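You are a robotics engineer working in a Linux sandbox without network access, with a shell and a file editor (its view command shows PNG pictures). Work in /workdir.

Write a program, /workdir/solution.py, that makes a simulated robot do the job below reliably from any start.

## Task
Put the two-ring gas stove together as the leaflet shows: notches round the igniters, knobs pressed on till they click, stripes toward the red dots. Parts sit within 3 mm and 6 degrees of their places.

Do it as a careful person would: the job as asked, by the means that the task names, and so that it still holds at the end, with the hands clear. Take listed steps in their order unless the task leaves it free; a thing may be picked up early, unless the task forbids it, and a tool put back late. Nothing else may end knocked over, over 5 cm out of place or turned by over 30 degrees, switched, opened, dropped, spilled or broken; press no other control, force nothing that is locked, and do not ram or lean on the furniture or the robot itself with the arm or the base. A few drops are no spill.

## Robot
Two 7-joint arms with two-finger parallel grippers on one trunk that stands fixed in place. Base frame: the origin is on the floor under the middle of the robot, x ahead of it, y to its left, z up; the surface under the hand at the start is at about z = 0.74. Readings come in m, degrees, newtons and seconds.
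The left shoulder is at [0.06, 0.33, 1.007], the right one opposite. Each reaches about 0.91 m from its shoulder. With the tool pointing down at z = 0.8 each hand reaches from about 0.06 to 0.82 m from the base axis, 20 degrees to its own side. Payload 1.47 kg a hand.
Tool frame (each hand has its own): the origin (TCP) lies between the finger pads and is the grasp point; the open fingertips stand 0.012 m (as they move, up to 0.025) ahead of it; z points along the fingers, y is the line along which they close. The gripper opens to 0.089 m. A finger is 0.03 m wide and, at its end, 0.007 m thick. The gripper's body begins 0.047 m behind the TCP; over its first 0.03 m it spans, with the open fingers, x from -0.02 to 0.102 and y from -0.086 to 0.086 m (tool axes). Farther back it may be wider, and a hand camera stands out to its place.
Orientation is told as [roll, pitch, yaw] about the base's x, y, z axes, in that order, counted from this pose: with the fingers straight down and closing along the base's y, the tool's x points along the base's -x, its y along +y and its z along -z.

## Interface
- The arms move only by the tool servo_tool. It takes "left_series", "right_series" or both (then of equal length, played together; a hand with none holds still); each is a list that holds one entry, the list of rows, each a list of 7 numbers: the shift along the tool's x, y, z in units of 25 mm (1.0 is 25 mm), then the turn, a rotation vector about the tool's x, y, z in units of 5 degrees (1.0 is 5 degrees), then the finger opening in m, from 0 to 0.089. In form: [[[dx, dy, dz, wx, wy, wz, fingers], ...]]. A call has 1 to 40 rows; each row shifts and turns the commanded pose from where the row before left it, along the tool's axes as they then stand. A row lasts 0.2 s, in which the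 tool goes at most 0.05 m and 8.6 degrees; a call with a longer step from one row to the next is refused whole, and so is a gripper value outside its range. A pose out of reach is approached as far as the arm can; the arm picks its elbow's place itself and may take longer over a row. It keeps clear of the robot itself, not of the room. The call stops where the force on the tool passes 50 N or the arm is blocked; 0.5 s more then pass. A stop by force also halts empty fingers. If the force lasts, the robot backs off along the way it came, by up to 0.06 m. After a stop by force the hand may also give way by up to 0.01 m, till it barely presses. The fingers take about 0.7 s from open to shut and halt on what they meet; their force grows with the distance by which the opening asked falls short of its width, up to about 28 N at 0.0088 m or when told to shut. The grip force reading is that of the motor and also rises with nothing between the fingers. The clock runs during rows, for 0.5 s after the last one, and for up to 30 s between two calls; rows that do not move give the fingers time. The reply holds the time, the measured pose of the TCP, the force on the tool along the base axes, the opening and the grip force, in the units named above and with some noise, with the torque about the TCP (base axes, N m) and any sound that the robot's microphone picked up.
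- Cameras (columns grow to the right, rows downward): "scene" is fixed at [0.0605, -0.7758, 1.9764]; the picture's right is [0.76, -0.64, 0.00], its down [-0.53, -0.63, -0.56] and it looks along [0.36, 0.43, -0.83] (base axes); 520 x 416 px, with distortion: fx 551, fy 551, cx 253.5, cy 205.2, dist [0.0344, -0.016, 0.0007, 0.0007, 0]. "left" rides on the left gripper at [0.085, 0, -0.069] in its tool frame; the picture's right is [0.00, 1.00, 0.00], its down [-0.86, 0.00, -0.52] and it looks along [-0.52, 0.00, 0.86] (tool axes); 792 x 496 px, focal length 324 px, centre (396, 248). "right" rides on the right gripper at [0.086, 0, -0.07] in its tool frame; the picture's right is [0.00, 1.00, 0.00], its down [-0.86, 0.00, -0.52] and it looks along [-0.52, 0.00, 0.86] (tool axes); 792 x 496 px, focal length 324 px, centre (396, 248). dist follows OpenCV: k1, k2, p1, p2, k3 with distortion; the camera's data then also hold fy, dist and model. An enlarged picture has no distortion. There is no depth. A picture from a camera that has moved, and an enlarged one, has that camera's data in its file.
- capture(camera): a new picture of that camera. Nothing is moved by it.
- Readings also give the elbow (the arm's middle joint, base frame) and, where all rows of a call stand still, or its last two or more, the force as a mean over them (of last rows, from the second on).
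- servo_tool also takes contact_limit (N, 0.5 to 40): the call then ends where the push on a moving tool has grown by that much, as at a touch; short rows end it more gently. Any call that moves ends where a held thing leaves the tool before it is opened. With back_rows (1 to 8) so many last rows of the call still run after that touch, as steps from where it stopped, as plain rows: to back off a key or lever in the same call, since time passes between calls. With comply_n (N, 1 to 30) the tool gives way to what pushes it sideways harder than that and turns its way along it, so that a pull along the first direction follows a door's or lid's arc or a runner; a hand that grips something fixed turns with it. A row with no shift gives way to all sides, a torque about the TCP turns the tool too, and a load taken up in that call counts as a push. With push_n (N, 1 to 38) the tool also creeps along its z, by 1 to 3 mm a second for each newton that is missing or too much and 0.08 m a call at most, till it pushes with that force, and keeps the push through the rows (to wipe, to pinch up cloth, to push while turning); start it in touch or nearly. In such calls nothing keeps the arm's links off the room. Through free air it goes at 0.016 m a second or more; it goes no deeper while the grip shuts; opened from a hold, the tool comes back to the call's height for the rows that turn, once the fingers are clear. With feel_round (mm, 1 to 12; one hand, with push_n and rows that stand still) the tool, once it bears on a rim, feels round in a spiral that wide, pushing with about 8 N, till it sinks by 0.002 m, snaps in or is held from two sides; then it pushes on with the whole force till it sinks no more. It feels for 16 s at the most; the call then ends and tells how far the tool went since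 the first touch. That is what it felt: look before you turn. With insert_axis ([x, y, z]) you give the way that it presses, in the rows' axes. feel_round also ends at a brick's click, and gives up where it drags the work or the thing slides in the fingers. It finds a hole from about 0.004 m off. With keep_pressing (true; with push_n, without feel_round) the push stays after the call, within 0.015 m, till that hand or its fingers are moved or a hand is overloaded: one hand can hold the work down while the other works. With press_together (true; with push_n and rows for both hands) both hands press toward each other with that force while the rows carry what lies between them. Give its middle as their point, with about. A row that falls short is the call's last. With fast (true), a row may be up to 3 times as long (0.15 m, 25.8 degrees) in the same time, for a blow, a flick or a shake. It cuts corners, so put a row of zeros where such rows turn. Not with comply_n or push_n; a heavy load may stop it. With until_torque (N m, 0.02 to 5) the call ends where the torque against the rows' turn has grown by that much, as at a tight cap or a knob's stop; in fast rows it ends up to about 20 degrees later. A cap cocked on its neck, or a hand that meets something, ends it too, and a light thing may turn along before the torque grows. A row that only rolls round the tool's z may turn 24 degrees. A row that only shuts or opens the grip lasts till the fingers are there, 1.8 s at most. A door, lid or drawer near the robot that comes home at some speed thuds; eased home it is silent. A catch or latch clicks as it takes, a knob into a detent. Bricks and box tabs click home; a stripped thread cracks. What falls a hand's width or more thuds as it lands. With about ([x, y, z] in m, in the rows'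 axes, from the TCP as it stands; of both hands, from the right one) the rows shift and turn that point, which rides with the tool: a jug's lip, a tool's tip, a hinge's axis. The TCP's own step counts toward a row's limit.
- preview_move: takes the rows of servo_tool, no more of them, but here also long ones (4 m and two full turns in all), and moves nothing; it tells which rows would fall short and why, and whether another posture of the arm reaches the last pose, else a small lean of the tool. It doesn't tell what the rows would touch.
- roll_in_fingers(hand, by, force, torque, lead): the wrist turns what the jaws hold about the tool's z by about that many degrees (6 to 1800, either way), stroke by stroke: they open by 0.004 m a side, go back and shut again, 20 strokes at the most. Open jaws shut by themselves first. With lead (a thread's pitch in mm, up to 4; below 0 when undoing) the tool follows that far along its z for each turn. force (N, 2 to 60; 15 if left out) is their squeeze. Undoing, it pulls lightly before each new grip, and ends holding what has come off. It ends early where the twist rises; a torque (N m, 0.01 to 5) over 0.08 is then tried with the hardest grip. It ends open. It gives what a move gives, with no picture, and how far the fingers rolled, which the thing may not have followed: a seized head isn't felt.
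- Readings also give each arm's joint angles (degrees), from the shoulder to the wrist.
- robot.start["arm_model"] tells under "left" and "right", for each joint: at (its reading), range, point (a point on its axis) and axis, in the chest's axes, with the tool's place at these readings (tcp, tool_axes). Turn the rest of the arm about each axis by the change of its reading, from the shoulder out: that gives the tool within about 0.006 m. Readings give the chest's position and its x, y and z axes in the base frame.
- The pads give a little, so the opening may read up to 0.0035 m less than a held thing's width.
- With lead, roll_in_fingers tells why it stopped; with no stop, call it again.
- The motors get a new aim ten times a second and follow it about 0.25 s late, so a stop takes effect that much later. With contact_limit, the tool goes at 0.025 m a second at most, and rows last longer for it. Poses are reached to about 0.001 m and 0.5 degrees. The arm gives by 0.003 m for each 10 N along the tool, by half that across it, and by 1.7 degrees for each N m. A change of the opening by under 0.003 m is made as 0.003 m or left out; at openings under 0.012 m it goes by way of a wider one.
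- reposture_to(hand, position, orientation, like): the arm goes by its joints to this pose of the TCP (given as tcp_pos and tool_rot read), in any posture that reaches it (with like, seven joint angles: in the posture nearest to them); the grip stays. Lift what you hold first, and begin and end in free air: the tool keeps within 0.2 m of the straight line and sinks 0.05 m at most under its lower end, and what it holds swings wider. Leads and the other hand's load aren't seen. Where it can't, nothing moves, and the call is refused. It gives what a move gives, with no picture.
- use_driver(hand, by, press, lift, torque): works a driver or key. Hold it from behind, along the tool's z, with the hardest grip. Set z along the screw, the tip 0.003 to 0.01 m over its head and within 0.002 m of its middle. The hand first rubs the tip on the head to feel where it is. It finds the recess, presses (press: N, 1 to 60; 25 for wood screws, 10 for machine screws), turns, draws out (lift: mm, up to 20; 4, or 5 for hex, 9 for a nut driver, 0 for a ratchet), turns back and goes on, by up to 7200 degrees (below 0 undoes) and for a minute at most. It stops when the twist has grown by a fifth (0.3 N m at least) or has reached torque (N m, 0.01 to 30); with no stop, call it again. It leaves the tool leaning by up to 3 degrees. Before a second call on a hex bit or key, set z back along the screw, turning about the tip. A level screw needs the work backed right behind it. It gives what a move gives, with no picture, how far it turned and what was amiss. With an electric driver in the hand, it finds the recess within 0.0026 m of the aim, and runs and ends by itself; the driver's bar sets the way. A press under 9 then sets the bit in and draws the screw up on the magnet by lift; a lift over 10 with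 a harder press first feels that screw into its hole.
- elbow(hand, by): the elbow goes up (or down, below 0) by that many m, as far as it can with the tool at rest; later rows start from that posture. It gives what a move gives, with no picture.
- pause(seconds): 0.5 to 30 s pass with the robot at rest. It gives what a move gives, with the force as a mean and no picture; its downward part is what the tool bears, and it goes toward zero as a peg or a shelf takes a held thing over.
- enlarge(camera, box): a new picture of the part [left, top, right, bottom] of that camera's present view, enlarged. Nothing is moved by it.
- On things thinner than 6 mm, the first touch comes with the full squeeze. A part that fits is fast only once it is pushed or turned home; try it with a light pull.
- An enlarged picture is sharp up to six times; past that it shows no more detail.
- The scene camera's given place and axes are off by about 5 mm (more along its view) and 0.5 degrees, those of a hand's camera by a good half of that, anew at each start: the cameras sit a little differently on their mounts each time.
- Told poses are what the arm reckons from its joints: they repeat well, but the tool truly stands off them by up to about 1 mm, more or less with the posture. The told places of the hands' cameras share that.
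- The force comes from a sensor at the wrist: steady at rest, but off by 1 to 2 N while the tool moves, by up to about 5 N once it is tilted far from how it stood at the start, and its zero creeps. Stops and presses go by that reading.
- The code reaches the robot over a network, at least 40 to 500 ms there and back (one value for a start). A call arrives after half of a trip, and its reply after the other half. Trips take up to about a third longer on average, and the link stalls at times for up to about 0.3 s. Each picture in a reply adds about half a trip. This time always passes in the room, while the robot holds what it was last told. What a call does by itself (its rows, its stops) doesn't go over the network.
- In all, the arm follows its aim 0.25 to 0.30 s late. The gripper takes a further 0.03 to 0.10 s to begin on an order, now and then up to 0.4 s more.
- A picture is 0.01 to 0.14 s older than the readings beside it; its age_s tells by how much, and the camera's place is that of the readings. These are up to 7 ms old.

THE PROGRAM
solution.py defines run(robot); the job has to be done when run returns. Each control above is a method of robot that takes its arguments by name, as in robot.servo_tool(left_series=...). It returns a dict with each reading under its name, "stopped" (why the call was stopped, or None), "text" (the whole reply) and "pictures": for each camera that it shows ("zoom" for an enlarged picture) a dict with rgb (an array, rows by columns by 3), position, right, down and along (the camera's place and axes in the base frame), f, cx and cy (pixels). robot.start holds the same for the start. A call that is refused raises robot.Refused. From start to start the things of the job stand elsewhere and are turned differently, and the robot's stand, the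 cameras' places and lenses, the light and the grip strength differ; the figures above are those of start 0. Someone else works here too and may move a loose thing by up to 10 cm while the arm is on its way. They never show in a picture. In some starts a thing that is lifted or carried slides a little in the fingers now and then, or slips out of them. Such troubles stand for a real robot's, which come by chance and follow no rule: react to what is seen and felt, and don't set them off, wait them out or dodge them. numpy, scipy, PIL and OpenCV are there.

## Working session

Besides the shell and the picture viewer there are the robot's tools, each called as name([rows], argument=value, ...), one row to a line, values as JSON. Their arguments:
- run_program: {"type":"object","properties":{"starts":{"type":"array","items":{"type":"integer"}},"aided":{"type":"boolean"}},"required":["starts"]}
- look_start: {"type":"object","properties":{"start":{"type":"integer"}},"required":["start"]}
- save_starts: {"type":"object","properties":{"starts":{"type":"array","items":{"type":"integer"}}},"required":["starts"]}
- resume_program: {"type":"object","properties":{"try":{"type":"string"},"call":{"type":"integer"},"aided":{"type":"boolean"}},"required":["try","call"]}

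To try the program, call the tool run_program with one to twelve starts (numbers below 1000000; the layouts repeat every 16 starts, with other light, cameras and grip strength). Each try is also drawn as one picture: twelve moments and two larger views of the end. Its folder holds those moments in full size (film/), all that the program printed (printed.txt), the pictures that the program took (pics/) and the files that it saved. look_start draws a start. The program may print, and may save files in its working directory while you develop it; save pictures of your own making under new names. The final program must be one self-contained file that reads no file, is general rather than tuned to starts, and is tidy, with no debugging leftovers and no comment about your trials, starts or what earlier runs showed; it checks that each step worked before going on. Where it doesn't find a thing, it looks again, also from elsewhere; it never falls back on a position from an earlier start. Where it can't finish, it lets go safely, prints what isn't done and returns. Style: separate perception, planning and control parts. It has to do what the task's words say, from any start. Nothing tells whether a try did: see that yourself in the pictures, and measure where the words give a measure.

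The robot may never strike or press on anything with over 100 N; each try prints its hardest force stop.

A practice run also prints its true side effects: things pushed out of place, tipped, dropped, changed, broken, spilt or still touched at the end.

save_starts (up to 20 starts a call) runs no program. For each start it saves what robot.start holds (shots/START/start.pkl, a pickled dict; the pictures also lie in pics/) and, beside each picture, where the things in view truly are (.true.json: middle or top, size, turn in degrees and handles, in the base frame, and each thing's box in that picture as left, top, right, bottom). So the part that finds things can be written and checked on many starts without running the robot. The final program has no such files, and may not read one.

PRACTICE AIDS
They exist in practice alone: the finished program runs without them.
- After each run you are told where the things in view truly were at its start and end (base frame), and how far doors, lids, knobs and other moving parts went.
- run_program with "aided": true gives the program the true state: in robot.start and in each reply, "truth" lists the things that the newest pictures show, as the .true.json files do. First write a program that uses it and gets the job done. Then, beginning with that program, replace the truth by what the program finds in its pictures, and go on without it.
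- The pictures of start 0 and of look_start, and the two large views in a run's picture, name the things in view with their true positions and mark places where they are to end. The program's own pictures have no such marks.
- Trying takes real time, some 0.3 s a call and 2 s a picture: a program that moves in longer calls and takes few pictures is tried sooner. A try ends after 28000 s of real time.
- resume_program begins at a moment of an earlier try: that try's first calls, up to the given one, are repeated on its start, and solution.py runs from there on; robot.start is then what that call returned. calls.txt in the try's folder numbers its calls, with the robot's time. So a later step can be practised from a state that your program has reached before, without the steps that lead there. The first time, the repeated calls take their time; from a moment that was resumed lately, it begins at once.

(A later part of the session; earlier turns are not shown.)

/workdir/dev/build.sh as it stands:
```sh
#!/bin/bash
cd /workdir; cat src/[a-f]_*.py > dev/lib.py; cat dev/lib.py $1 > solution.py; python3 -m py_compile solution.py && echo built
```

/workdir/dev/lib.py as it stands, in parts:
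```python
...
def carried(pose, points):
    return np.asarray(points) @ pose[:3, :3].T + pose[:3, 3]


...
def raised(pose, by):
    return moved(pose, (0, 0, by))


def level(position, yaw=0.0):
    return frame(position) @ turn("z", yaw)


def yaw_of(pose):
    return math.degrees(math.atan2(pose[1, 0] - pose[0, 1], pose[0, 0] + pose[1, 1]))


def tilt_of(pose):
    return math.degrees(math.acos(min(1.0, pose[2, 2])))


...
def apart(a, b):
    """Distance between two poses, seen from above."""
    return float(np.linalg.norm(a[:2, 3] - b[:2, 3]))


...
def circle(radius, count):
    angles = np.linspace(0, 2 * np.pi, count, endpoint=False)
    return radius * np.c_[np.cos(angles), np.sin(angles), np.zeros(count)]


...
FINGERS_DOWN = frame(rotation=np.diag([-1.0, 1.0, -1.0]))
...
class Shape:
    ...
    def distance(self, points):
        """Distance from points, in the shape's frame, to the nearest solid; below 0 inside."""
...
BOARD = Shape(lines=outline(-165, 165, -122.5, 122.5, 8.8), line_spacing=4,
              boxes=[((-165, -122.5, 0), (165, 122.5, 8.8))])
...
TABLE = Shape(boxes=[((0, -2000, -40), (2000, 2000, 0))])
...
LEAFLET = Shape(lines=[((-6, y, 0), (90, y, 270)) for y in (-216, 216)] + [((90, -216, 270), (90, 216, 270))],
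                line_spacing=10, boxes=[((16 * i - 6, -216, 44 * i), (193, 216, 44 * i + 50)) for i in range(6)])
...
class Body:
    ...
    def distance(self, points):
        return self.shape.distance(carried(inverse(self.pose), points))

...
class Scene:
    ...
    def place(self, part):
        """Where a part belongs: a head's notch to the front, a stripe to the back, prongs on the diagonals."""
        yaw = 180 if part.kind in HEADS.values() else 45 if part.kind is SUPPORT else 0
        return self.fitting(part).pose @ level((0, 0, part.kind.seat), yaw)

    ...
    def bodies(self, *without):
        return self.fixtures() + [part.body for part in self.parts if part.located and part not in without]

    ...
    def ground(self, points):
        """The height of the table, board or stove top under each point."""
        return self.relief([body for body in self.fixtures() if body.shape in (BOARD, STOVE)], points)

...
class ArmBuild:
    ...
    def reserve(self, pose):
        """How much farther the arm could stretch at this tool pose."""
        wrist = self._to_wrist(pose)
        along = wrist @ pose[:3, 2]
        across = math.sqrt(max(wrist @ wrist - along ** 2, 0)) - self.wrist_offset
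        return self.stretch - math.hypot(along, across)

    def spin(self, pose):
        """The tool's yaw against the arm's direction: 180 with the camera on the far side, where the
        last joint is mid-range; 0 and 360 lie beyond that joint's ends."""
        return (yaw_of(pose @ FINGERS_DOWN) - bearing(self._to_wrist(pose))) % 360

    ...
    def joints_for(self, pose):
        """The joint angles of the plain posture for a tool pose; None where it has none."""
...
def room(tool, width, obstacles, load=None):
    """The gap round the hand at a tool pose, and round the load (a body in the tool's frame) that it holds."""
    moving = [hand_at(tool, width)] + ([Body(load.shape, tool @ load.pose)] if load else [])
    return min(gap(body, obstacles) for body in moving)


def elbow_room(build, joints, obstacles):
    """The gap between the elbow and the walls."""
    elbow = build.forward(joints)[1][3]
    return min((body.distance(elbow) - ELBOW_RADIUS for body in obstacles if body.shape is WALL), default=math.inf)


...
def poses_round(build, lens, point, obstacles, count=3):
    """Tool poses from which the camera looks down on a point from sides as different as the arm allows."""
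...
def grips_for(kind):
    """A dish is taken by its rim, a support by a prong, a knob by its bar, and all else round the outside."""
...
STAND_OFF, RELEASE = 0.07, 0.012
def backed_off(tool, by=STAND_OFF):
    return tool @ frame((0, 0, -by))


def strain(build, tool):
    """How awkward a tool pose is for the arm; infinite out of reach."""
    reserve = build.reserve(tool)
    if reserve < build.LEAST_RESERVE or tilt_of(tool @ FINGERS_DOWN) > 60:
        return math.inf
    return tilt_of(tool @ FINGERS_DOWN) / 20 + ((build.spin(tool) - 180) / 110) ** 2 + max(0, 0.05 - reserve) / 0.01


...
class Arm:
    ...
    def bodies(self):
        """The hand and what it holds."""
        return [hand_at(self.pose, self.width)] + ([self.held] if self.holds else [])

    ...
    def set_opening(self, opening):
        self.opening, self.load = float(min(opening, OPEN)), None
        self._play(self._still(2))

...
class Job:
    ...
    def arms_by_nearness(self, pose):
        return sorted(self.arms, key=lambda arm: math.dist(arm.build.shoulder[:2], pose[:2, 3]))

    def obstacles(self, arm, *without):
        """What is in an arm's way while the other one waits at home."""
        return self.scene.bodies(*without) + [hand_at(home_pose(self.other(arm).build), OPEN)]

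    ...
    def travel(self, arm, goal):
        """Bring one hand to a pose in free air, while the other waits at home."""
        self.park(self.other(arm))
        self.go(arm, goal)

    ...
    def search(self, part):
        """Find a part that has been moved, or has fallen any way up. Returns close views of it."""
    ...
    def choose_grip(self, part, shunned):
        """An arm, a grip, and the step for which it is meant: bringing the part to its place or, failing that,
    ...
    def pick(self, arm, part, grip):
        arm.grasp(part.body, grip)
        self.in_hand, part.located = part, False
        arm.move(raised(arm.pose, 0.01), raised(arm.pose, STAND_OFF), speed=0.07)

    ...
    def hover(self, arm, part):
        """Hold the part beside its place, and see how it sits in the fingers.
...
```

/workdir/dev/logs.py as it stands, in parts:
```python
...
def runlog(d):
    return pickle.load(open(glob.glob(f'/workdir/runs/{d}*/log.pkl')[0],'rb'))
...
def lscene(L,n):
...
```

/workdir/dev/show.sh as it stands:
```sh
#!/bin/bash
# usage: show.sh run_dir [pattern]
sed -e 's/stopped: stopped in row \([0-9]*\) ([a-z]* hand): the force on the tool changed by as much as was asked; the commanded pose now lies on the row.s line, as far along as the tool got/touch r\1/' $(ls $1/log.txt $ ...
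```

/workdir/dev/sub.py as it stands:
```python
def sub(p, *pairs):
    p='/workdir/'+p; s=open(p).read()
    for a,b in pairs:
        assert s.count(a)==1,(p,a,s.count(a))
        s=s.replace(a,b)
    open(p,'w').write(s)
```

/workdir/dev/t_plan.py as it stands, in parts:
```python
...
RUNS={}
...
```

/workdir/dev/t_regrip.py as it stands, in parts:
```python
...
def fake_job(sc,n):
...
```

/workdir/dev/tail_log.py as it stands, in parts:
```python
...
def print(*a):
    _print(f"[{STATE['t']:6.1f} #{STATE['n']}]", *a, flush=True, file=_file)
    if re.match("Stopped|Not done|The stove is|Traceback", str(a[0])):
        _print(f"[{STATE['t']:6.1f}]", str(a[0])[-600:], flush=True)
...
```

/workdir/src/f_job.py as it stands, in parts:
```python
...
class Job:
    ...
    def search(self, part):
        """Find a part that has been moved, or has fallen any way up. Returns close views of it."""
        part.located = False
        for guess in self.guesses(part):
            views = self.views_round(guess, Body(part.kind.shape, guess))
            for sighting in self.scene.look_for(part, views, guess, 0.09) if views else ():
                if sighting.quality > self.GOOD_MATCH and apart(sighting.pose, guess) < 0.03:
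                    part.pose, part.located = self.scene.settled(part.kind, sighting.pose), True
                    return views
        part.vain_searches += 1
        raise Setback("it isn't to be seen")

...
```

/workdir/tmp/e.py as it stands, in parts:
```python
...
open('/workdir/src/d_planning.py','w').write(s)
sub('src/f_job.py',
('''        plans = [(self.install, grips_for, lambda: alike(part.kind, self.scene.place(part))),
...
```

```bash
cd /workdir && W=220 dev/show.sh runs/039_start93 | head -22; cat dev/t_plan.py | head -40; grep -c . runs/037_start88/log.txt; W=220 dev/show.sh runs/037_start88 | sed -n '/== large flame ring (try 1)/,/== large flame ring (try 2)/p'; W=220 dev/show.sh runs/037_start92 | sed -n '/== knob of the large burner (try 1)/,/in place/p'
```

```text
[   0.0 #0] == large burner lid (try 1)
[ 386.3 #12]    look_for 3 views (0.18,) ['w0.54 q0.96 (0.9297 0.3379 0.7397 yaw 0.0 tilt 0.6) ']
[ 406.5 #21]    look_for 3 views (0.09,) ['w0.65 q1.06 (0.9290 0.3380 0.7410 yaw -0.0 tilt 0.3) ']
[ 406.5 #21]    grip: left step install cost 4.6 tilt 48 spin 179 open 0.069
[ 419.2 #26]      remeasure: q 1.05 (0.9289 0.3379 0.7411 yaw -0.0 tilt 0.5) moved [-0.15 -0.07  0.58] [0.09 0.52 0.  ] 
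[ 419.2 #26]      remeasure: q 1.16 (0.9288 0.3377 0.7401 yaw -0.0 tilt 0.3) moved [-0.1  -0.28 -1.02] [-0.02 -0.21  0.  ] 
[ 426.3 #29]    grasp: left width 0.0543
[ 438.4 #35]      measure_load: q 1.14 (0.5983 0.0810 0.8429 yaw 15.1 tilt 1.3) moved [ 0.15  0.04 -0.86] [-1.11  0.78 -0.  ] 
[ 438.4 #36]      guide: match 0.86 (0.6456 0.0930 0.8117 yaw -15.0 tilt 0.0) moved [ 0.38 -0.61 -0.65]
[ 447.8 #42]    ~ left servo_tool {'contact_limit': 4.5} | row 7 (left hand): touch |  F [0.1, -0.4, -0.3]
[ 447.8 #42]    lower: left over 0.7 mm
[ 452.2 #46]      confirms: q 1.20 (0.6458 0.0931 0.8190 yaw 15.0 tilt 0.2) moved [0.24 0.05 0.52] [ 0.   -0.16 -0.  ] 
[ 452.2 #46] The large burner lid is in place.
[ 452.2 #46] == small burner lid (try 1)
[ 459.7 #51]      remeasure: q 1.22 (0.7418 -0.2778 0.7487 yaw -0.0 tilt 0.8) moved [ 0.2  -0.    0.54] [-0.36  0.17  0.  ] 
[ 459.7 #51]      remeasure: q 1.22 (0.7418 -0.2778 0.7487 yaw -0.0 tilt 0.8) moved [-0.01 -0.01 -0.05] [0.02 0.   0.  ] 
[ 459.7 #51]    grip: right step install cost 0.0 tilt 0 spin 186 open 0.059
[ 472.5 #55]      remeasure: q 1.16 (0.7413 -0.2778 0.7490 yaw -0.0 tilt 3.5) moved [-0.43 -0.01  0.06] [0.86 3.44 0.  ] 
[ 472.5 #55]      remeasure: q 1.13 (0.7409 -0.2778 0.7485 yaw -0.0 tilt 2.8) moved [-0.38 -0.07 -0.55] [-0.07 -0.7   0.  ] 
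[ 479.5 #58]    grasp: right width 0.0435
[ 485.2 #62]      measure_load: q 1.18 (0.6059 -0.1106 0.8437 yaw 14.8 tilt 3.3) moved [-0.46 -0.07  0.13] [-1.42 -3.14  0.  ] 
[ 485.2 #63]      guide: match 0.83 (0.6460 -0.0921 0.8121 yaw 15.0 tilt 0.0) moved [-0.02  0.13 -0.18]
"""offline: plan the whole job on each layout, from the first logged scene"""
import sys,glob; sys.path.insert(0,'/workdir/dev')
from t_regrip import *
RUNS={}
for d in sorted(glob.glob('/workdir/runs/0*/log.pkl')):
    name=d.split('/')[3]
    if name[:3] in ('015','018','019','025','026'): RUNS[int(name.split('start')[1])%16]=name
def whole(lay):
    cv2.setNumThreads(1)
    L=runlog(RUNS[lay]); sc=lscene(L,L['scenes'][0]['n']+1); sc.table_map.front=sc.table.pose[0,3]=max(sc.table_map.front,sc.stove[0,3]-0.2)
    job=fake_job(sc,lay); out=f'{lay:2} '; t=time.time()
    for part in sc.parts:
        job.part=part
        for _ in range(3):
            try:
                job.look_down_on(part.pose)
                arm,grip,step=job.choose_grip(part,[])
                job.travel(arm,backed_off(part.pose@grip.tool)); arm.set_opening(grip.opening); job.pick(arm,part,grip)
                if step!=job.install: out+='ASIDE '; step(arm,part); continue
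                place,h=job.hover(arm,part); j=arm.joints; arm.lower(place,h,0); r=room(arm.pose,arm.width,job.obstacles(arm)); job.release(arm); part.done=True
                out+=f"{arm.side[0]}{grip.cost:.1f}/{tilt_of(arm.pose@FINGERS_DOWN):.0f}/{j[5]:.0f}".ljust(11); break
            except Setback as e:
                out+=f'[FAIL {part}: {e}] '; break
    try: job.park()
    except Setback as e: out+=f'[FAIL park {e}]'
    return out+f' legs {job.legs} {time.time()-t:.0f}s'
if __name__=='__main__':
    from multiprocessing import Pool
    with Pool(2) as p:
        for l in p.map(whole,[int(a) for a in sys.argv[1:]] or sorted(RUNS),1): print(l)
204
[ 354.8 #195] == large flame ring (try 1)
[ 361.6 #200]      remeasure: q 1.30 (0.7060 0.4023 0.7495 yaw 0.0 tilt 2.4) moved [-0.41  0.47 -0.87] [3.36 1.45 0.  ] 
[ 361.6 #200]      remeasure: q 1.30 (0.7060 0.4022 0.7495 yaw 0.0 tilt 2.4) moved [-0.01 -0.01 -0.02] [-0.02  0.11  0.  ] 
[ 361.6 #200]    grip: left step install cost 0.0 tilt 0 spin 174 open 0.061
[ 367.2 #204]      remeasure: q 1.26 (0.7061 0.4020 0.7487 yaw 0.0 tilt 0.5) moved [ 0.04 -0.23 -1.  ] [0.52 0.14 0.  ] 
[ 367.2 #204]      remeasure: q 1.24 (0.7062 0.4020 0.7489 yaw 0.0 tilt 0.3) moved [ 0.15 -0.02  0.23] [-0.26 -0.16  0.  ] 
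[ 374.0 #207]    grasp: left width 0.0463
[ 375.4 #208]    ~ left servo_tool {} | row 5 (left hand): the held thing left the tool |  F [0.1, 0.4, 0.1]
[ 375.4 #208] Trouble with the large flame ring: it slipped out of the fingers.
[ 375.4 #208] == large flame ring (try 2)
[ 631.4 #332] == knob of the large burner (try 1)
[ 638.2 #336]    refresh: gone knob of the large burner (0.4088 0.3088 0.7427 yaw -92.3 tilt 36.3) -> (0.4166 0.3099 0.7464 yaw 52.8 tilt 12.3)
[ 638.2 #337]      remeasure: q 1.37 (0.4204 0.3092 0.7460 yaw -141.7 tilt 25.9) moved [ 1.8  -3.43  0.45] [-33.46  42.44 158.45] 
[ 638.2 #337]      remeasure: q 1.37 (0.4204 0.3093 0.7456 yaw -141.8 tilt 26.1) moved [ 0.15 -0.16 -0.37] [ 0.04  0.23 -0.16] 
[ 657.3 #347]    refresh: gone knob of the small burner (0.4486 -0.2184 0.7493 yaw 66.4 tilt 1.4) -> (0.4486 -0.2279 0.7475 yaw 67.7 tilt 2.7)
[ 657.3 #347]    look_for 3 views (0.18,) ['w0.71 q0.83 (0.4200 0.3091 0.7471 yaw -141.7 tilt 22.7) ', 'w0.03 q0.56 (0.5980 0.1479 0.8190 yaw 91.8 tilt 87.3) ']
[ 697.9 #356]    look_for 3 views (0.09,) ['w1.66 q1.27 (0.4205 0.3090 0.7475 yaw -141.4 tilt 24.8) ']
[ 697.9 #356]    grip: left step install cost 1.3 tilt 15 spin 212 open 0.024
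[ 710.6 #360]      remeasure: q 1.30 (0.4206 0.3091 0.7475 yaw -141.4 tilt 25.2) moved [-0.13  0.03 -0.08] [ 0.1   0.4  -0.05] 
[ 710.6 #360]      remeasure: q 1.45 (0.4209 0.3092 0.7477 yaw -141.4 tilt 25.4) moved [-0.36  0.07  0.04] [0.12 0.19 0.  ] 
[ 718.9 #363]    grasp: left width 0.0108
[ 727.2 #367]      measure_load: q 1.55 (0.5589 0.1438 0.8236 yaw 0.4 tilt 1.2) moved [-0.12  0.11 -0.43] [0.12 1.17 0.5 ] 
[ 727.2 #368]      guide: match 0.75 (0.5228 0.1431 0.7961 yaw 0.0 tilt 0.0) moved [ 0.89 -0.11 -0.12]
[ 738.9 #374]    ~ left servo_tool {'contact_limit': 4.5} | row 12 (left hand): touch |  F [-0.3, 0.8, 0.5]
[ 738.9 #374]    lower: left over 2.1 mm
[ 743.2 #375]    ~ left servo_tool {'contact_limit': 24} | row 17 (left hand): touch | heard: snap F [1.5, -0.3, 0.4]
[ 748.2 #379]      confirms: q 1.49 (0.5226 0.1428 0.7990 yaw -0.5 tilt 0.5) moved [-0.17 -0.27  0.42] [-0.14  0.44 -0.49] 
[ 748.2 #379] The knob of the large burner is in place.
```

```bash
cd /workdir && export OMP_NUM_THREADS=1 OPENBLAS_NUM_THREADS=1; python3 - <<'EOF'
import re,glob
rows=[]
for f in sorted(glob.glob('runs/0[23]*/log.txt')):
    L=open(f).read().splitlines(); part=''
    for i,l in enumerate(L):
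        if '] == ' in l: part=l.split('== ')[1]
        m=re.search(r"look_for 3 views \(0.09,\) \['w([\d.]+) q([\d.]+) (\([^)]*\))",l)
        if m and float(m[2])>0.75 and i+1<len(L) and 'grip' in L[i+1]:
            nxt=next((x for x in L[i+1:i+12] if 'grasp:' in x or 'Trouble' in x),'')
            rows.append((float(m[1]),float(m[2]),f.split('/')[1],part[:28],m[3],nxt.split('] ')[-1].strip()[-40:]))
rows.sort()
for r in rows[:22]: print(*r)
print(len(rows))
EOF
python3 dev/t_plan.py
```

```text
0.1 0.77 037_start93 large burner lid (try 3) (0.6378 -0.1095 0.8236 yaw -117.5 tilt 78.1) the large burner lid: it has been moved.
0.1 0.78 037_start93 large burner lid (try 4) (0.6376 -0.1073 0.8202 yaw -119.3 tilt 78.8) the large burner lid: it has been moved.
0.27 0.76 026_start62 knob of the small burner (tr (0.4544 0.2487 0.7609 yaw -47.2 tilt 92.8) ll burner: no hand can get a grip on it.
0.31 0.89 034_start82 large burner lid (try 3) (0.7607 0.2048 0.7633 yaw 79.1 tilt 60.2) grasp: left width 0.0553
0.39 0.86 026_start62 knob of the small burner (tr (0.4545 0.2481 0.7582 yaw -56.4 tilt 91.6) ll burner: no hand can get a grip on it.
0.5 1.54 031_start75 knob of the large burner (tr (0.5257 -0.0325 0.8152 yaw 118.2 tilt 132.0) grasp: left width 0.0340
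0.54 1.34 026_start62 knob of the small burner (tr (0.4542 0.2484 0.7592 yaw -20.0 tilt 91.8) ll burner: no hand can get a grip on it.
0.55 0.96 036_start81 large burner lid (try 1) (0.6840 0.1396 0.8079 yaw 2.2 tilt 20.7) grasp: left width 0.0543
0.55 1.37 026_start62 knob of the small burner (tr (0.4538 0.2486 0.7592 yaw -17.0 tilt 91.6) ll burner: no hand can get a grip on it.
0.57 0.97 026_start63 small burner lid (try 6) (0.7693 -0.1192 0.7471 yaw 72.6 tilt 18.3) urner lid: no hand can get a grip on it.
0.6 1.0 037_start97 small burner lid (try 2) (0.6349 -0.0632 0.8121 yaw 108.2 tilt 37.5) grasp: right width 0.0436
0.64 1.07 030_start69 large burner lid (try 2) (0.8271 0.3804 0.7404 yaw -0.0 tilt 0.2) grasp: left width 0.0553
0.65 1.04 026_start63 small burner lid (try 8) (0.7695 -0.1191 0.7471 yaw -0.0 tilt 18.1) urner lid: no hand can get a grip on it.
0.65 1.05 026_start63 small burner lid (try 10) (0.7695 -0.1193 0.7468 yaw -0.0 tilt 18.1) urner lid: no hand can get a grip on it.
0.65 1.06 039_start93 large burner lid (try 1) (0.9290 0.3380 0.7410 yaw -0.0 tilt 0.3) grasp: left width 0.0543
0.66 1.05 027_start63 small burner lid (try 1) (0.7693 -0.1191 0.7472 yaw -0.0 tilt 18.2) grasp: right width 0.0444
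0.67 1.06 026_start63 small burner lid (try 11) (0.7697 -0.1190 0.7469 yaw 0.0 tilt 17.9) urner lid: no hand can get a grip on it.
0.67 1.06 026_start63 small burner lid (try 12) (0.7696 -0.1190 0.7469 yaw 0.3 tilt 18.1) urner lid: no hand can get a grip on it.
0.67 1.06 026_start63 small burner lid (try 2) (0.7695 -0.1190 0.7468 yaw 0.0 tilt 18.1) urner lid: no hand can get a grip on it.
0.67 1.07 037_start97 large burner lid (try 2) (0.5785 0.1054 0.8057 yaw -0.0 tilt 18.2) grasp: left width 0.0544
0.68 1.06 029_start63 small burner lid (try 1) (0.7695 -0.1192 0.7471 yaw 72.7 tilt 18.1) grasp: right width 0.0440
0.68 1.07 026_start63 small burner lid (try 3) (0.7693 -0.1192 0.7472 yaw -0.0 tilt 18.2) urner lid: no hand can get a grip on it.
110
 0 l0.0/0/52  r0.0/0/49  l0.0/0/56  r0.0/0/52  l0.0/0/58  r0.0/0/54  l0.0/0/58  r0.0/0/55  l0.0/0/55  r0.0/0/53  l0.0/0/49  r0.0/0/46   legs 96 35s
 1 l0.0/0/50  r0.0/0/50  l1.1/0/53  r0.0/0/62  l0.0/0/55  r0.0/0/56  l3.3/40/30 r0.0/0/56  l0.0/0/54  r0.0/0/54  l0.0/0/47  r0.0/0/47   legs 97 28s
 2 l0.0/0/54  r0.0/0/53  l1.1/0/59  r0.0/0/60  l0.0/0/61  r0.0/0/62  l1.9/16/35 r1.3/8/49  l1.3/16/37 r0.0/0/57  l5.7/8/44  r5.7/8/60   legs 97 15s
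 3 l0.0/0/52  r0.0/0/49  l0.0/0/56  r0.0/0/52  l0.0/0/58  r0.0/0/54  l0.7/8/45  r0.6/0/55  l0.0/0/55  r0.7/8/44  l1.2/0/49  r0.0/0/51   legs 97 22s
 4 r0.0/0/48  l0.0/0/42  l0.0/0/56  r1.1/0/42  l0.0/0/58  r0.0/0/44  l1.3/8/45  r0.6/0/45  l0.0/0/55  r0.0/0/50  r0.0/0/63  l0.0/0/44   legs 96 24s
 5 l0.0/0/48  r0.0/0/54  l0.0/0/51  r1.8/8/46  l0.0/0/52  r0.0/0/62  l1.3/16/28 r0.0/0/62  l0.0/0/53  r0.0/0/57  l0.0/0/45  r0.0/0/51   legs 98 26s
 6 l0.0/0/52  r0.0/0/60  l1.1/0/55  r0.7/8/52  l0.0/0/57  r1.3/16/40 l0.6/0/58  r2.6/24/26 l0.0/0/56  r1.3/16/37 l1.3/16/25 r0.0/0/55   legs 96 28s
 7 l0.0/0/55  r0.0/0/53  l0.7/8/47  r0.0/0/58  l0.7/8/49  r0.0/0/60  l1.3/8/49  r1.3/8/47  l0.0/0/58  r2.0/24/32 l1.3/16/32 r0.7/8/38   legs 96 12s
 8 l0.0/0/51  r0.0/0/57  l1.1/0/58  r0.7/8/50  l0.0/0/57  r0.7/8/53  l1.9/16/31 r1.3/8/53  l2.0/24/34 r1.3/16/36 l0.0/0/47  r0.0/0/54   legs 98 16s
 9 l0.0/0/44  r0.0/0/44  l0.0/0/46  r0.0/0/46  l0.0/0/48  r0.0/0/48  l0.6/0/48  r0.0/0/49  l0.0/0/50  r0.0/0/50  l0.0/0/44  r0.0/0/46   legs 96 28s
10 l0.0/0/43  r0.0/0/45  l0.0/0/44  r0.0/0/48  l0.0/0/47  r0.0/0/50  l0.0/0/47  r0.0/0/50  l0.0/0/50  r0.0/0/55  l0.7/8/53  r0.0/0/45   legs 99 28s
11 l0.0/0/49  r0.0/0/45  l0.0/0/57  r0.0/0/48  l0.0/0/53  r0.0/0/50  l0.6/0/54  r0.0/0/51  l0.0/0/59  r0.0/0/56  r0.7/8/66  r0.0/0/44   legs 94 35s
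12 l0.0/0/49  r0.0/0/52  l0.0/0/52  r0.0/0/57  l0.0/0/54  r0.0/0/59  l0.6/0/54  r2.0/24/19 l0.0/0/53  r0.0/0/55  l1.3/16/28 r0.0/0/49   legs 97 33s
13 l0.0/0/50  r0.0/0/50  l0.0/0/53  r0.0/0/54  l0.0/0/55  r0.0/0/56  l2.7/32/17 r0.6/0/57  l0.7/8/44  r0.7/8/44  l0.0/0/47  r0.0/0/47   legs 96 26s
14 l0.0/0/45  r0.0/0/48  l0.0/0/47  r0.0/0/52  l0.0/0/50  r0.0/0/54  l0.0/0/50  r0.0/0/54  l0.0/0/51  r0.0/0/52  l0.0/0/44  r0.0/0/51   legs 97 37s
15 l0.0/0/51  r0.0/0/59  l1.1/0/56  r0.7/8/52  l0.0/0/57  r0.7/8/54  l1.3/16/32 r2.0/24/25 l2.0/24/34 r0.0/0/61  l0.0/0/48  r0.0/0/55   legs 96 12s
```

```bash
cd /workdir && python3 - <<'EOF'
import sys; sys.path.insert(0,'dev')
from sub import sub
sub('src/f_job.py',('''                if sighting.quality > self.GOOD_MATCH and apart(sighting.pose, guess) < 0.03:
''','''                is_sure = sighting.quality > self.GOOD_MATCH and sighting.weight > 0.18
                if is_sure and apart(sighting.pose, guess) < 0.03:
'''))
EOF
W=200 dev/show.sh runs/026_start62 | grep -n "knob of the small" | head; W=200 dev/show.sh runs/026_start62 | grep -A8 "== knob of the small burner (try 1)"; W=250 dev/show.sh runs/026_start62 | grep -A3 "DROP knob"
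```

```text
16:[  89.7 #64]     knob of the small burner (0.5502 -0.4646 0.7405 yaw 138.4 tilt 1.0)
222:[1015.1 #563]     knob of the small burner (0.5502 -0.4646 0.7405 yaw 138.4 tilt 1.0)
235:[1096.0 #596] == knob of the small burner (try 1)
239:[1176.0 #633]     knob of the small burner (0.5502 -0.4646 0.7405 yaw 138.4 tilt 1.0)
243:[1250.6 #652] Trouble with the knob of the small burner: no hand can get a grip on it.
244:[1250.6 #652] == knob of the small burner (try 2)
247:[1337.0 #670] Trouble with the knob of the small burner: no hand can get a grip on it.
248:[1337.0 #670] == knob of the small burner (try 3)
253:[1467.6 #713]     knob of the small burner (0.4541 0.2468 0.7584 yaw -23.6 tilt 93.4)
255:[1498.5 #723] Trouble with the knob of the small burner: no hand can get a grip on it.
[1096.0 #596] == knob of the small burner (try 1)
[1118.8 #607]    look_for 3 views (0.18,) []
[1176.0 #633] stove (0.4979 0.0505 0.7963 yaw 0.1 tilt 0.0) table front 0.346 [-0.52  0.68] walls [np.float64(0.675)]
[1176.0 #633] furnishings ['(0.5560 -0.2850 0.7398 yaw 0.5 tilt 0.0)', '(0.5620 0.3930 0.7398 yaw 1.0 tilt 0.0)', '(0.8020 0.0690 0.7398 yaw -11.5 tilt 0.0)']
[1176.0 #633]     knob of the small burner (0.5502 -0.4646 0.7405 yaw 138.4 tilt 1.0)
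[1176.0 #633]    look_for 8 views () ['w0.19 q0.88 (0.4757 -0.1370 0.7547 yaw -2.1 tilt 115.0) err[   2.67 -291.82  -62.79  115.     -3.12]', 'w0.08 q0.58 (0.5530 0.1565 0.8298 yaw -174.1 tilt 123.6) 
[1224.1 #643]    look_for 3 views (0.09,) ['w0.18 q0.62 (0.5442 0.1638 0.7922 yaw -97.1 tilt 39.5) err[ 78.92  17.87  -9.81  39.53 -98.12]']
[1250.6 #652]    look_for 3 views (0.09,) ['w0.27 q0.76 (0.4544 0.2487 0.7609 yaw -47.2 tilt 92.8) err[-0.95  1.6   3.28  2.77 50.8 ]']
[1250.6 #652] Trouble with the knob of the small burner: no hand can get a grip on it.
[ 976.1 #532]    DROP knob of the large burner at step 7/15 (0.4383 0.2386 0.8239 yaw -38.0 tilt 0.1)
[ 978.3 #534]    LANDED {'name': 'stove knob', 'centre': [0.457, 0.26, 0.757], 'size': [0.034, 0.034, 0.026], 'yaw': 172.0, 'tilt': 90, 'foot_top_z': [0.738, 0.776]}
[ 978.3 #534] Trouble with the knob of the large burner: it slipped out of the fingers.
[ 978.3 #534] == knob of the large burner (try 2)
```

```bash
cd /workdir && python3 dev/mkresume.py 026_start62 670; sed -n 668,674p runs/026_start62/calls.txt; dev/build.sh "dev/tail_log.py /tmp/resume.py"
```

```text
scene at 670 [11]
668 1335.7 s reposture_to
669 1337.0 s pause
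670 1337.2 s enlarge
671 1373.0 s reposture_to
672 1374.3 s pause
673 1374.5 s capture
674 1378.9 s reposture_to
built
```

resume_program(try="026_start62", call=670)

```text
start 62: the program ran to its end; ended at 1462 s after 62 calls; force stops 0; side effects: none; picture: runs/040_start62/film.png
truly, at the start (base frame, m): two-ring gas stove middle [0.576, 0.05, 0.778], turned -90.0 degrees; drip dish middle [0.488, 0.481, 0.755], turned 9.0 degrees; large burner head middle [0.529, 0.313, 0.757], turned -124.0 degrees; large flame ring middle [0.611, 0.315, 0.754], turned -89.0 degrees; large burner lid middle [0.689, 0.316, 0.753], turned -89.0 degrees; round pan support middle [0.672, 0.507, 0.771], turned -66.0 degrees; drip dish middle [0.42, -0.413, 0.754], turned -90.0 degrees; small burner head middle [0.521, -0.207, 0.757], turned -55.0 degrees; small flame ring middle [0.6, -0.179, 0.754], turned 66.0 degrees; small burner lid middle [0.681, -0.207, 0.753], turned -90.0 degrees; round pan support middle [0.7, -0.361, 0.771], turned 136.0 degrees; stove knob middle [0.401, 0.365, 0.762], turned 174.0 degrees; stove knob middle [0.55, -0.465, 0.753], turned 48.0 degrees; grey drying board middle [0.556, -0.285, 0.744], turned -90.0 degrees
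truly, at the end (base frame, m): two-ring gas stove middle [0.576, 0.05, 0.778], turned -90.0 degrees; drip dish middle [0.595, 0.144, 0.802], turned -45.0 degrees; large burner head middle [0.596, 0.143, 0.808], turned -90.0 degrees; large flame ring middle [0.595, 0.142, 0.817], turned -105.0 degrees; large burner lid middle [0.596, 0.142, 0.823], turned -119.0 degrees; round pan support middle [0.594, 0.145, 0.819], turned 90.0 degrees; drip dish middle [0.595, -0.042, 0.802], turned -43.0 degrees; small burner head middle [0.596, -0.043, 0.808], turned -90.0 degrees; small burner lid middle [0.596, -0.042, 0.823], turned -60.0 degrees; round pan support middle [0.595, -0.043, 0.819], turned -180.0 degrees; stove knob middle [0.473, -0.043, 0.812], turned -89.0 degrees; stove knob middle [0.473, 0.143, 0.812], turned -90.0 degrees; grey drying board middle [0.562, 0.392, 0.744], turned -89.0 degrees; grey drying board middle [0.556, -0.285, 0.744], turned -90.0 degrees
[1461.8] The stove is together.
```

```bash
cd /workdir && cat dev/t_regrip.py
```

```text
import sys,os; sys.path.insert(0,'/workdir/dev')
from t_search import *
class R: pass
def fake_job(sc,n):
    r=R(); r.start=pickle.load(open(f'/workdir/shots/{n%16}/start.pkl','rb')); job=Job(r); job.scene=sc; job.legs=0
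    for a in job.arms:
        a.pose=home_pose(a.build); a.joints=a.build.joints_for(a.pose)
        def put(p,a=a):
            a.pose=p; a.joints=a.build.joints_for(p); job.legs+=1
            if a.joints is None: raise Setback('FAKE unreachable')
        def opening(o,a=a): a.opening=a.width=min(o,OPEN); a.load=None
        def grasp(body,grip,a=a,put=put):
            put(body.pose@grip.tool); a.width=a.held_width=grip.width; a.opening=0; a.load=Body(body.shape,inverse(grip.tool)); job.notes.append(f"{a.side[0]} g{grip.cost:.1f} room {room(a.pose,grip.opening,job.scene.bodies(job.part)+job.other(a).bodies[:1])*1e3:.1f} tool tilt {tilt_of(a.pose@FINGERS_DOWN):.0f} z {a.pose[2,3]:.2f}")
        a.reposture=put; a.set_opening=opening; a.grasp=grasp
        a.move=lambda *g,speed=0,put=put: put(g[-1])
        a.lower=lambda place,h,s,a=a,put=put: put(place@inverse(a.load.pose))
    job.measure_load=lambda *a:None; job.notes=[]
    return job
def plan(job,part):
    job.part=part; t=time.time()
    try:
        arm,grip,step=job.choose_grip(part,[]); t1=time.time()-t
        job.travel(arm,backed_off(part.pose@grip.tool)); job.pick(arm,part,grip)
        if step==job.install: job.hover(arm,part)
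        else: step(arm,part); job.park()
        return f"{step.__name__:9} {' | '.join(job.notes)} legs {job.legs} {t1:.0f}+{time.time()-t-t1:.0f}s"
    except Setback as e: return f"FAIL {e} {job.notes} {time.time()-t:.0f}s <<<<"
def one(c):
    cv2.setNumThreads(1)
    sc,part,x,w,z=setup(*c); T=x['truth']; f=f'/workdir/tmp/pose_{c[0]}_{c[1]}.pkl'
    if not os.path.exists(f):
        Z=sc.look_for(part,z,level(T['centre']),0.09)
        if Z: Z=sc.look_for(part,z,Z[0].pose,0.09)
        pickle.dump(Z[0].pose if Z else None,open(f,'wb'))
    pose=pickle.load(open(f,'rb'))
    if pose is None: return f'{c} {part.kind.name} none'
    part.pose,part.located=sc.settled(part.kind,pose),True
    return f"{c[0]}:{c[1]:<4} {part.kind.name:18} tilt {tilt_of(pose):3.0f} z {pose[2,3]:.3f} "+plan(fake_job(sc,int(c[0])),part)
if __name__=='__main__':
    from multiprocessing import Pool
    cs=list(cases())
    if sys.argv[1:]: cs=[c for c in cs if f'{c[0]}:{c[1]}' in sys.argv[1:] or any(a in setup(*c)[1].kind.name for a in sys.argv[1:])]
    with Pool(2) as p:
        for l in sorted(p.map(one,cs,1),key=lambda l:l[8:27].split()[-1]): print(l)
```

```bash
cd /workdir && export OMP_NUM_THREADS=1 OPENBLAS_NUM_THREADS=1; dev/build.sh; cat > dev/t_shift.py <<'EOF'
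"""offline: shift one part by 5-10 cm to a free level spot, and plan its views, grip and way"""
import sys,glob; sys.path.insert(0,'/workdir/dev')
from t_plan import *
from functools import lru_cache
@lru_cache(None)
def scenes(lay):
    L=runlog(RUNS[lay]); return dict(scenes=L['scenes'][:1])
def trial(seed):
    cv2.setNumThreads(1)
    rnd=np.random.default_rng(seed); lay=seed%16; L=scenes(lay)
    sc=lscene(L,L['scenes'][0]['n']+1); sc.table_map.front=sc.table.pose[0,3]=max(sc.table_map.front,sc.stove[0,3]-0.2)
    k=rnd.integers(12); part=sc.parts[k]
    for p in sc.parts[:k]: p.pose,p.done=sc.place(p),True
    R=part.kind.shape.tubes[:,1].max(); old=part.pose
    for _ in range(300):
        a,d=rnd.uniform(0,2*np.pi),rnd.uniform(0.05,0.10); c=old[:3,3]+(d*np.cos(a),d*np.sin(a),0)
        g=sc.ground(c+circle(R,24))
        if np.ptp(g)>0 or g[0]>0.77 or c[0]<sc.table_map.front+R+0.005 or not sc.table_map.sides[0]+R+0.005<c[1]<sc.table_map.sides[1]-R-0.005: continue
        pose=level((*c[:2],g[0]),rnd.uniform(0,360))
        others=[b for b in sc.bodies(part) if b.shape not in (TABLE,BOARD)]
        if min(b.distance(pose[:3,3]+np.vstack([circle(R,24),circle(R/2,12)])+(0,0,0.004)).min() for b in others)>MARGIN: break
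    else: return ''
    part.pose=pose; job=fake_job(sc,lay); job.part=part; t=time.time()
    out=f"{seed:4} {lay:2} {str(part)[:24]:24} ({c[0]:.3f} {c[1]:.3f}) "
    try:
        tools=[]
        for arm in job.arms_by_nearness(pose):
            tools=poses_round(arm.build,arm.lens,carried(pose,part.kind.shape.middle),job.obstacles(arm))
            if tools: break
        if not tools: return out+'NOVIEWS <<<<'
        for tool in tools: job.travel(arm,tool)
        for _ in range(3):
            arm,grip,step=job.choose_grip(part,[])
            job.travel(arm,backed_off(part.pose@grip.tool)); arm.set_opening(grip.opening); job.pick(arm,part,grip)
            out+=step.__name__+' '+job.notes[-1]+' '
            if step!=job.install: step(arm,part); continue
            job.hover(arm,part); break
    except Setback as e: out+=f'FAIL {e} <<<<'
    return out
MARGIN=0.008
if __name__=='__main__':
    from multiprocessing import Pool
    with Pool(2) as p:
        for l in p.imap_unordered(trial,[int(a) for a in sys.argv[3:]] or range(int(sys.argv[1]),int(sys.argv[2]))): print(l,flush=True)
EOF
timeout 3000 python3 dev/t_shift.py 0 640 > tmp/shift.txt 2>&1; grep -c . tmp/shift.txt; grep "<<<<" tmp/shift.txt; grep -c set_aside tmp/shift.txt
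```

```text
built
Still running in the background as job /tmp/bash_jobs.1000/d85f446cf838 (pid 10259).
```

```bash
cd /workdir && cat /tmp/bash_jobs.1000/d85f446cf838/stdout | tail -30; tail -3 tmp/shift.txt; awk '{for(i=1;i<=NF;i++) if($i=="room") print $(i+1), $0}' tmp/shift.txt | sort -n | head -8
```

```text
built
640
  40  8 large burner lid         (0.861 0.388) FAIL no hand can get a grip on it <<<<
 130  2 pan support of the large (0.846 0.532) FAIL no hand can get a grip on it <<<<
0
 637 13 drip dish of the small b (0.557 -0.366) install r g0.0 room 4.1 tool tilt 0 z 0.78 
 638 14 knob of the large burner (0.456 0.372) install l g0.0 room 14.5 tool tilt 0 z 0.79 
 639 15 knob of the large burner (0.469 0.425) install l g0.0 room 5.7 tool tilt 0 z 0.78 
0.8   75 11 small burner lid         (0.753 -0.246) install r g1.9 room 0.8 tool tilt 16 z 0.77 
1.6   80  0 knob of the large burner (0.460 0.046) install l g0.7 room 1.6 tool tilt 8 z 0.78 
1.6   86  6 knob of the small burner (0.512 0.037) install l g0.7 room 1.6 tool tilt 8 z 0.78 
1.7  396 12 small burner lid         (0.857 -0.214) install r g4.7 room 1.7 tool tilt 56 z 0.77 
1.7  531  3 large burner lid         (0.810 0.184) install l g2.0 room 1.7 tool tilt 24 z 0.77 
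1.8  583  7 small burner head        (0.614 -0.290) install r g1.1 room 1.8 tool tilt 0 z 0.78 
2.2  140 12 small burner lid         (0.848 -0.222) install r g4.6 room 2.2 tool tilt 48 z 0.77 
2.3  120  8 small burner head        (0.587 -0.222) install r g1.3 room 2.3 tool tilt 16 z 0.78 
```

```bash
cd /workdir && export OMP_NUM_THREADS=1 OPENBLAS_NUM_THREADS=1; cat > /tmp/t_why.py <<'EOF'
import sys; sys.path.insert(0,'/workdir/dev')
import t_shift
from t_shift import *
np.set_printoptions(precision=3,suppress=True,linewidth=200)
names={id(v):k for k,v in vars(t_shift).items() if isinstance(v,Shape)}
c0=Job.choose_grip
def cg(job,part,sh):
    sc=job.scene; arm=job.arms_by_nearness(part.pose)[0]; b=arm.build; obs=job.obstacles(arm,part)
    print(part,part.pose[:3,3],yaw_of(part.pose),'walls',[w.pose[1,3] for w in sc.walls],'leaflet',[(f.pose[:2,3],yaw_of(f.pose)) for f in sc.furnishings if f.shape is LEAFLET])
    n=0
    for g in sorted(grips_for(part.kind),key=lambda g:g.cost+strain(b,part.pose@g.tool)):
        tool=part.pose@g.tool
        if strain(b,tool)==math.inf or n>14: break
        n+=1
        rooms=[(min(room(tool,w,[o]) for w in (g.width,g.opening)),names.get(id(o.shape)) or next((str(p) for p in sc.parts if p.kind.shape is o.shape),'?')) for o in obs]
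        js=[b.joints_for(p) for p in (tool,backed_off(tool),raised(tool,STAND_OFF))]
        print(f"tilt {tilt_of(tool@FINGERS_DOWN):.0f} spin {b.spin(tool):.0f} res {b.reserve(tool)*1e3:.0f}",[None if j is None else round(elbow_room(b,j,obs),3) for j in js],[(round(r*1e3,1),nm) for r,nm in sorted(rooms)[:2]])
    return c0(job,part,sh)
Job.choose_grip=cg
for s in sys.argv[1:]: print(trial(int(s)))
EOF
python3 /tmp/t_why.py 40 130
```

```text
large burner lid [0.861 0.388 0.74 ] -27.93689315524217 walls [np.float64(0.7260000000000014)] leaflet [(array([0.886, 0.135]), 5.5)]
tilt 40 spin 177 res 59 [np.float64(0.208), np.float64(0.208), np.float64(0.21)] [(np.float64(-10.5), 'LEAFLET'), (np.float64(1.7), 'TABLE')]
tilt 40 spin 190 res 58 [np.float64(0.242), np.float64(0.254), np.float64(0.214)] [(np.float64(-9.5), 'LEAFLET'), (np.float64(1.7), 'TABLE')]
tilt 40 spin 165 res 57 [np.float64(0.176), np.float64(0.164), np.float64(0.218)] [(np.float64(-6.3), 'LEAFLET'), (np.float64(1.7), 'TABLE')]
tilt 40 spin 202 res 53 [np.float64(0.215), np.float64(0.22), np.float64(0.219)] [(np.float64(-9.4), 'LEAFLET'), (np.float64(-0.6), 'STOVE')]
tilt 40 spin 153 res 50 [np.float64(0.212), np.float64(0.209), np.float64(0.21)] [(np.float64(-5.6), 'LEAFLET'), (np.float64(1.7), 'TABLE')]
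tilt 32 spin 177 res 39 [np.float64(0.215), np.float64(0.217), np.float64(0.215)] [(np.float64(-10.7), 'LEAFLET'), (np.float64(1.7), 'TABLE')]
tilt 32 spin 189 res 38 [np.float64(0.217), np.float64(0.22), np.float64(0.219)] [(np.float64(-9.2), 'LEAFLET'), (np.float64(1.7), 'TABLE')]
tilt 32 spin 166 res 36 [np.float64(0.212), np.float64(0.212), np.float64(0.212)] [(np.float64(-6.9), 'LEAFLET'), (np.float64(1.7), 'TABLE')]
tilt 40 spin 177 res 60 [np.float64(0.208), np.float64(0.208), np.float64(0.21)] [(np.float64(-10.5), 'LEAFLET'), (np.float64(2.9), 'TABLE')]
tilt 40 spin 190 res 58 [np.float64(0.242), np.float64(0.254), np.float64(0.214)] [(np.float64(-9.5), 'LEAFLET'), (np.float64(2.9), 'TABLE')]
tilt 40 spin 165 res 57 [np.float64(0.176), np.float64(0.164), np.float64(0.218)] [(np.float64(-6.3), 'LEAFLET'), (np.float64(2.9), 'TABLE')]
tilt 40 spin 202 res 54 [np.float64(0.215), np.float64(0.22), np.float64(0.219)] [(np.float64(-9.4), 'LEAFLET'), (np.float64(-0.6), 'STOVE')]
tilt 32 spin 177 res 39 [np.float64(0.215), np.float64(0.217), np.float64(0.215)] [(np.float64(-10.7), 'LEAFLET'), (np.float64(2.9), 'TABLE')]
tilt 32 spin 201 res 33 [np.float64(0.221), np.float64(0.226), np.float64(0.224)] [(np.float64(-10.6), 'LEAFLET'), (np.float64(1.7), 'TABLE')]
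tilt 40 spin 153 res 50 [np.float64(0.212), np.float64(0.209), np.float64(0.21)] [(np.float64(-5.6), 'LEAFLET'), (np.float64(2.9), 'TABLE')]
  40  8 large burner lid         (0.861 0.388) FAIL no hand can get a grip on it <<<<
pan support of the large burner [0.846 0.532 0.739] 172.7005877028292 walls [np.float64(0.6300000000000013)] leaflet [(array([ 0.91 , -0.051]), 8.0)]
tilt 24 spin 153 res 52 [np.float64(0.057), np.float64(0.062), np.float64(0.06)] [(np.float64(-55.8), 'WALL'), (30.0, '?')]
tilt 32 spin 152 res 77 [np.float64(0.061), np.float64(0.066), np.float64(0.064)] [(np.float64(-61.1), 'WALL'), (30.0, '?')]
tilt 16 spin 155 res 23 [np.float64(0.055), np.float64(0.058), np.float64(0.056)] [(np.float64(-50.1), 'WALL'), (30.0, '?')]
tilt 24 spin 333 res 52 [np.float64(0.057), np.float64(0.062), np.float64(0.06)] [(np.float64(-55.8), 'WALL'), (30.0, '?')]
tilt 40 spin 151 res 98 [np.float64(0.067), np.float64(0.071), np.float64(0.069)] [(np.float64(-65.9), 'WALL'), (30.0, '?')]
tilt 32 spin 332 res 77 [np.float64(0.061), np.float64(0.066), np.float64(0.064)] [(np.float64(-61.1), 'WALL'), (30.0, '?')]
tilt 48 spin 149 res 113 [None, None, np.float64(0.072)] [(np.float64(-70.1), 'WALL'), (30.0, '?')]
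tilt 16 spin 335 res 23 [np.float64(0.055), np.float64(0.058), np.float64(0.056)] [(np.float64(-50.1), 'WALL'), (30.0, '?')]
tilt 40 spin 331 res 98 [np.float64(0.067), np.float64(0.071), np.float64(0.069)] [(np.float64(-65.9), 'WALL'), (np.float64(20.4), 'TABLE')]
tilt 48 spin 329 res 113 [None, None, np.float64(0.072)] [(np.float64(-70.1), 'WALL'), (np.float64(4.1), 'TABLE')]
tilt 48 spin 153 res 27 [np.float64(0.067), np.float64(0.07), np.float64(0.067)] [(np.float64(-57.9), 'WALL'), (30.0, '?')]
tilt 40 spin 154 res 12 [np.float64(0.061), np.float64(0.065), np.float64(0.061)] [(np.float64(-53.7), 'WALL'), (30.0, '?')]
tilt 48 spin 333 res 27 [np.float64(0.067), np.float64(0.07), np.float64(0.067)] [(np.float64(-57.9), 'WALL'), (np.float64(4.1), 'TABLE')]
tilt 40 spin 334 res 12 [np.float64(0.061), np.float64(0.065), np.float64(0.061)] [(np.float64(-53.7), 'WALL'), (np.float64(20.4), 'TABLE')]
 130  2 pan support of the large (0.846 0.532) FAIL no hand can get a grip on it <<<<
```

```bash
cd /workdir && mkdir -p bak/v6 && cp src/*.py bak/v6/
awk 'length>120' src/*.py; dev/build.sh "dev/tail_log.py"
```

```text
built
```

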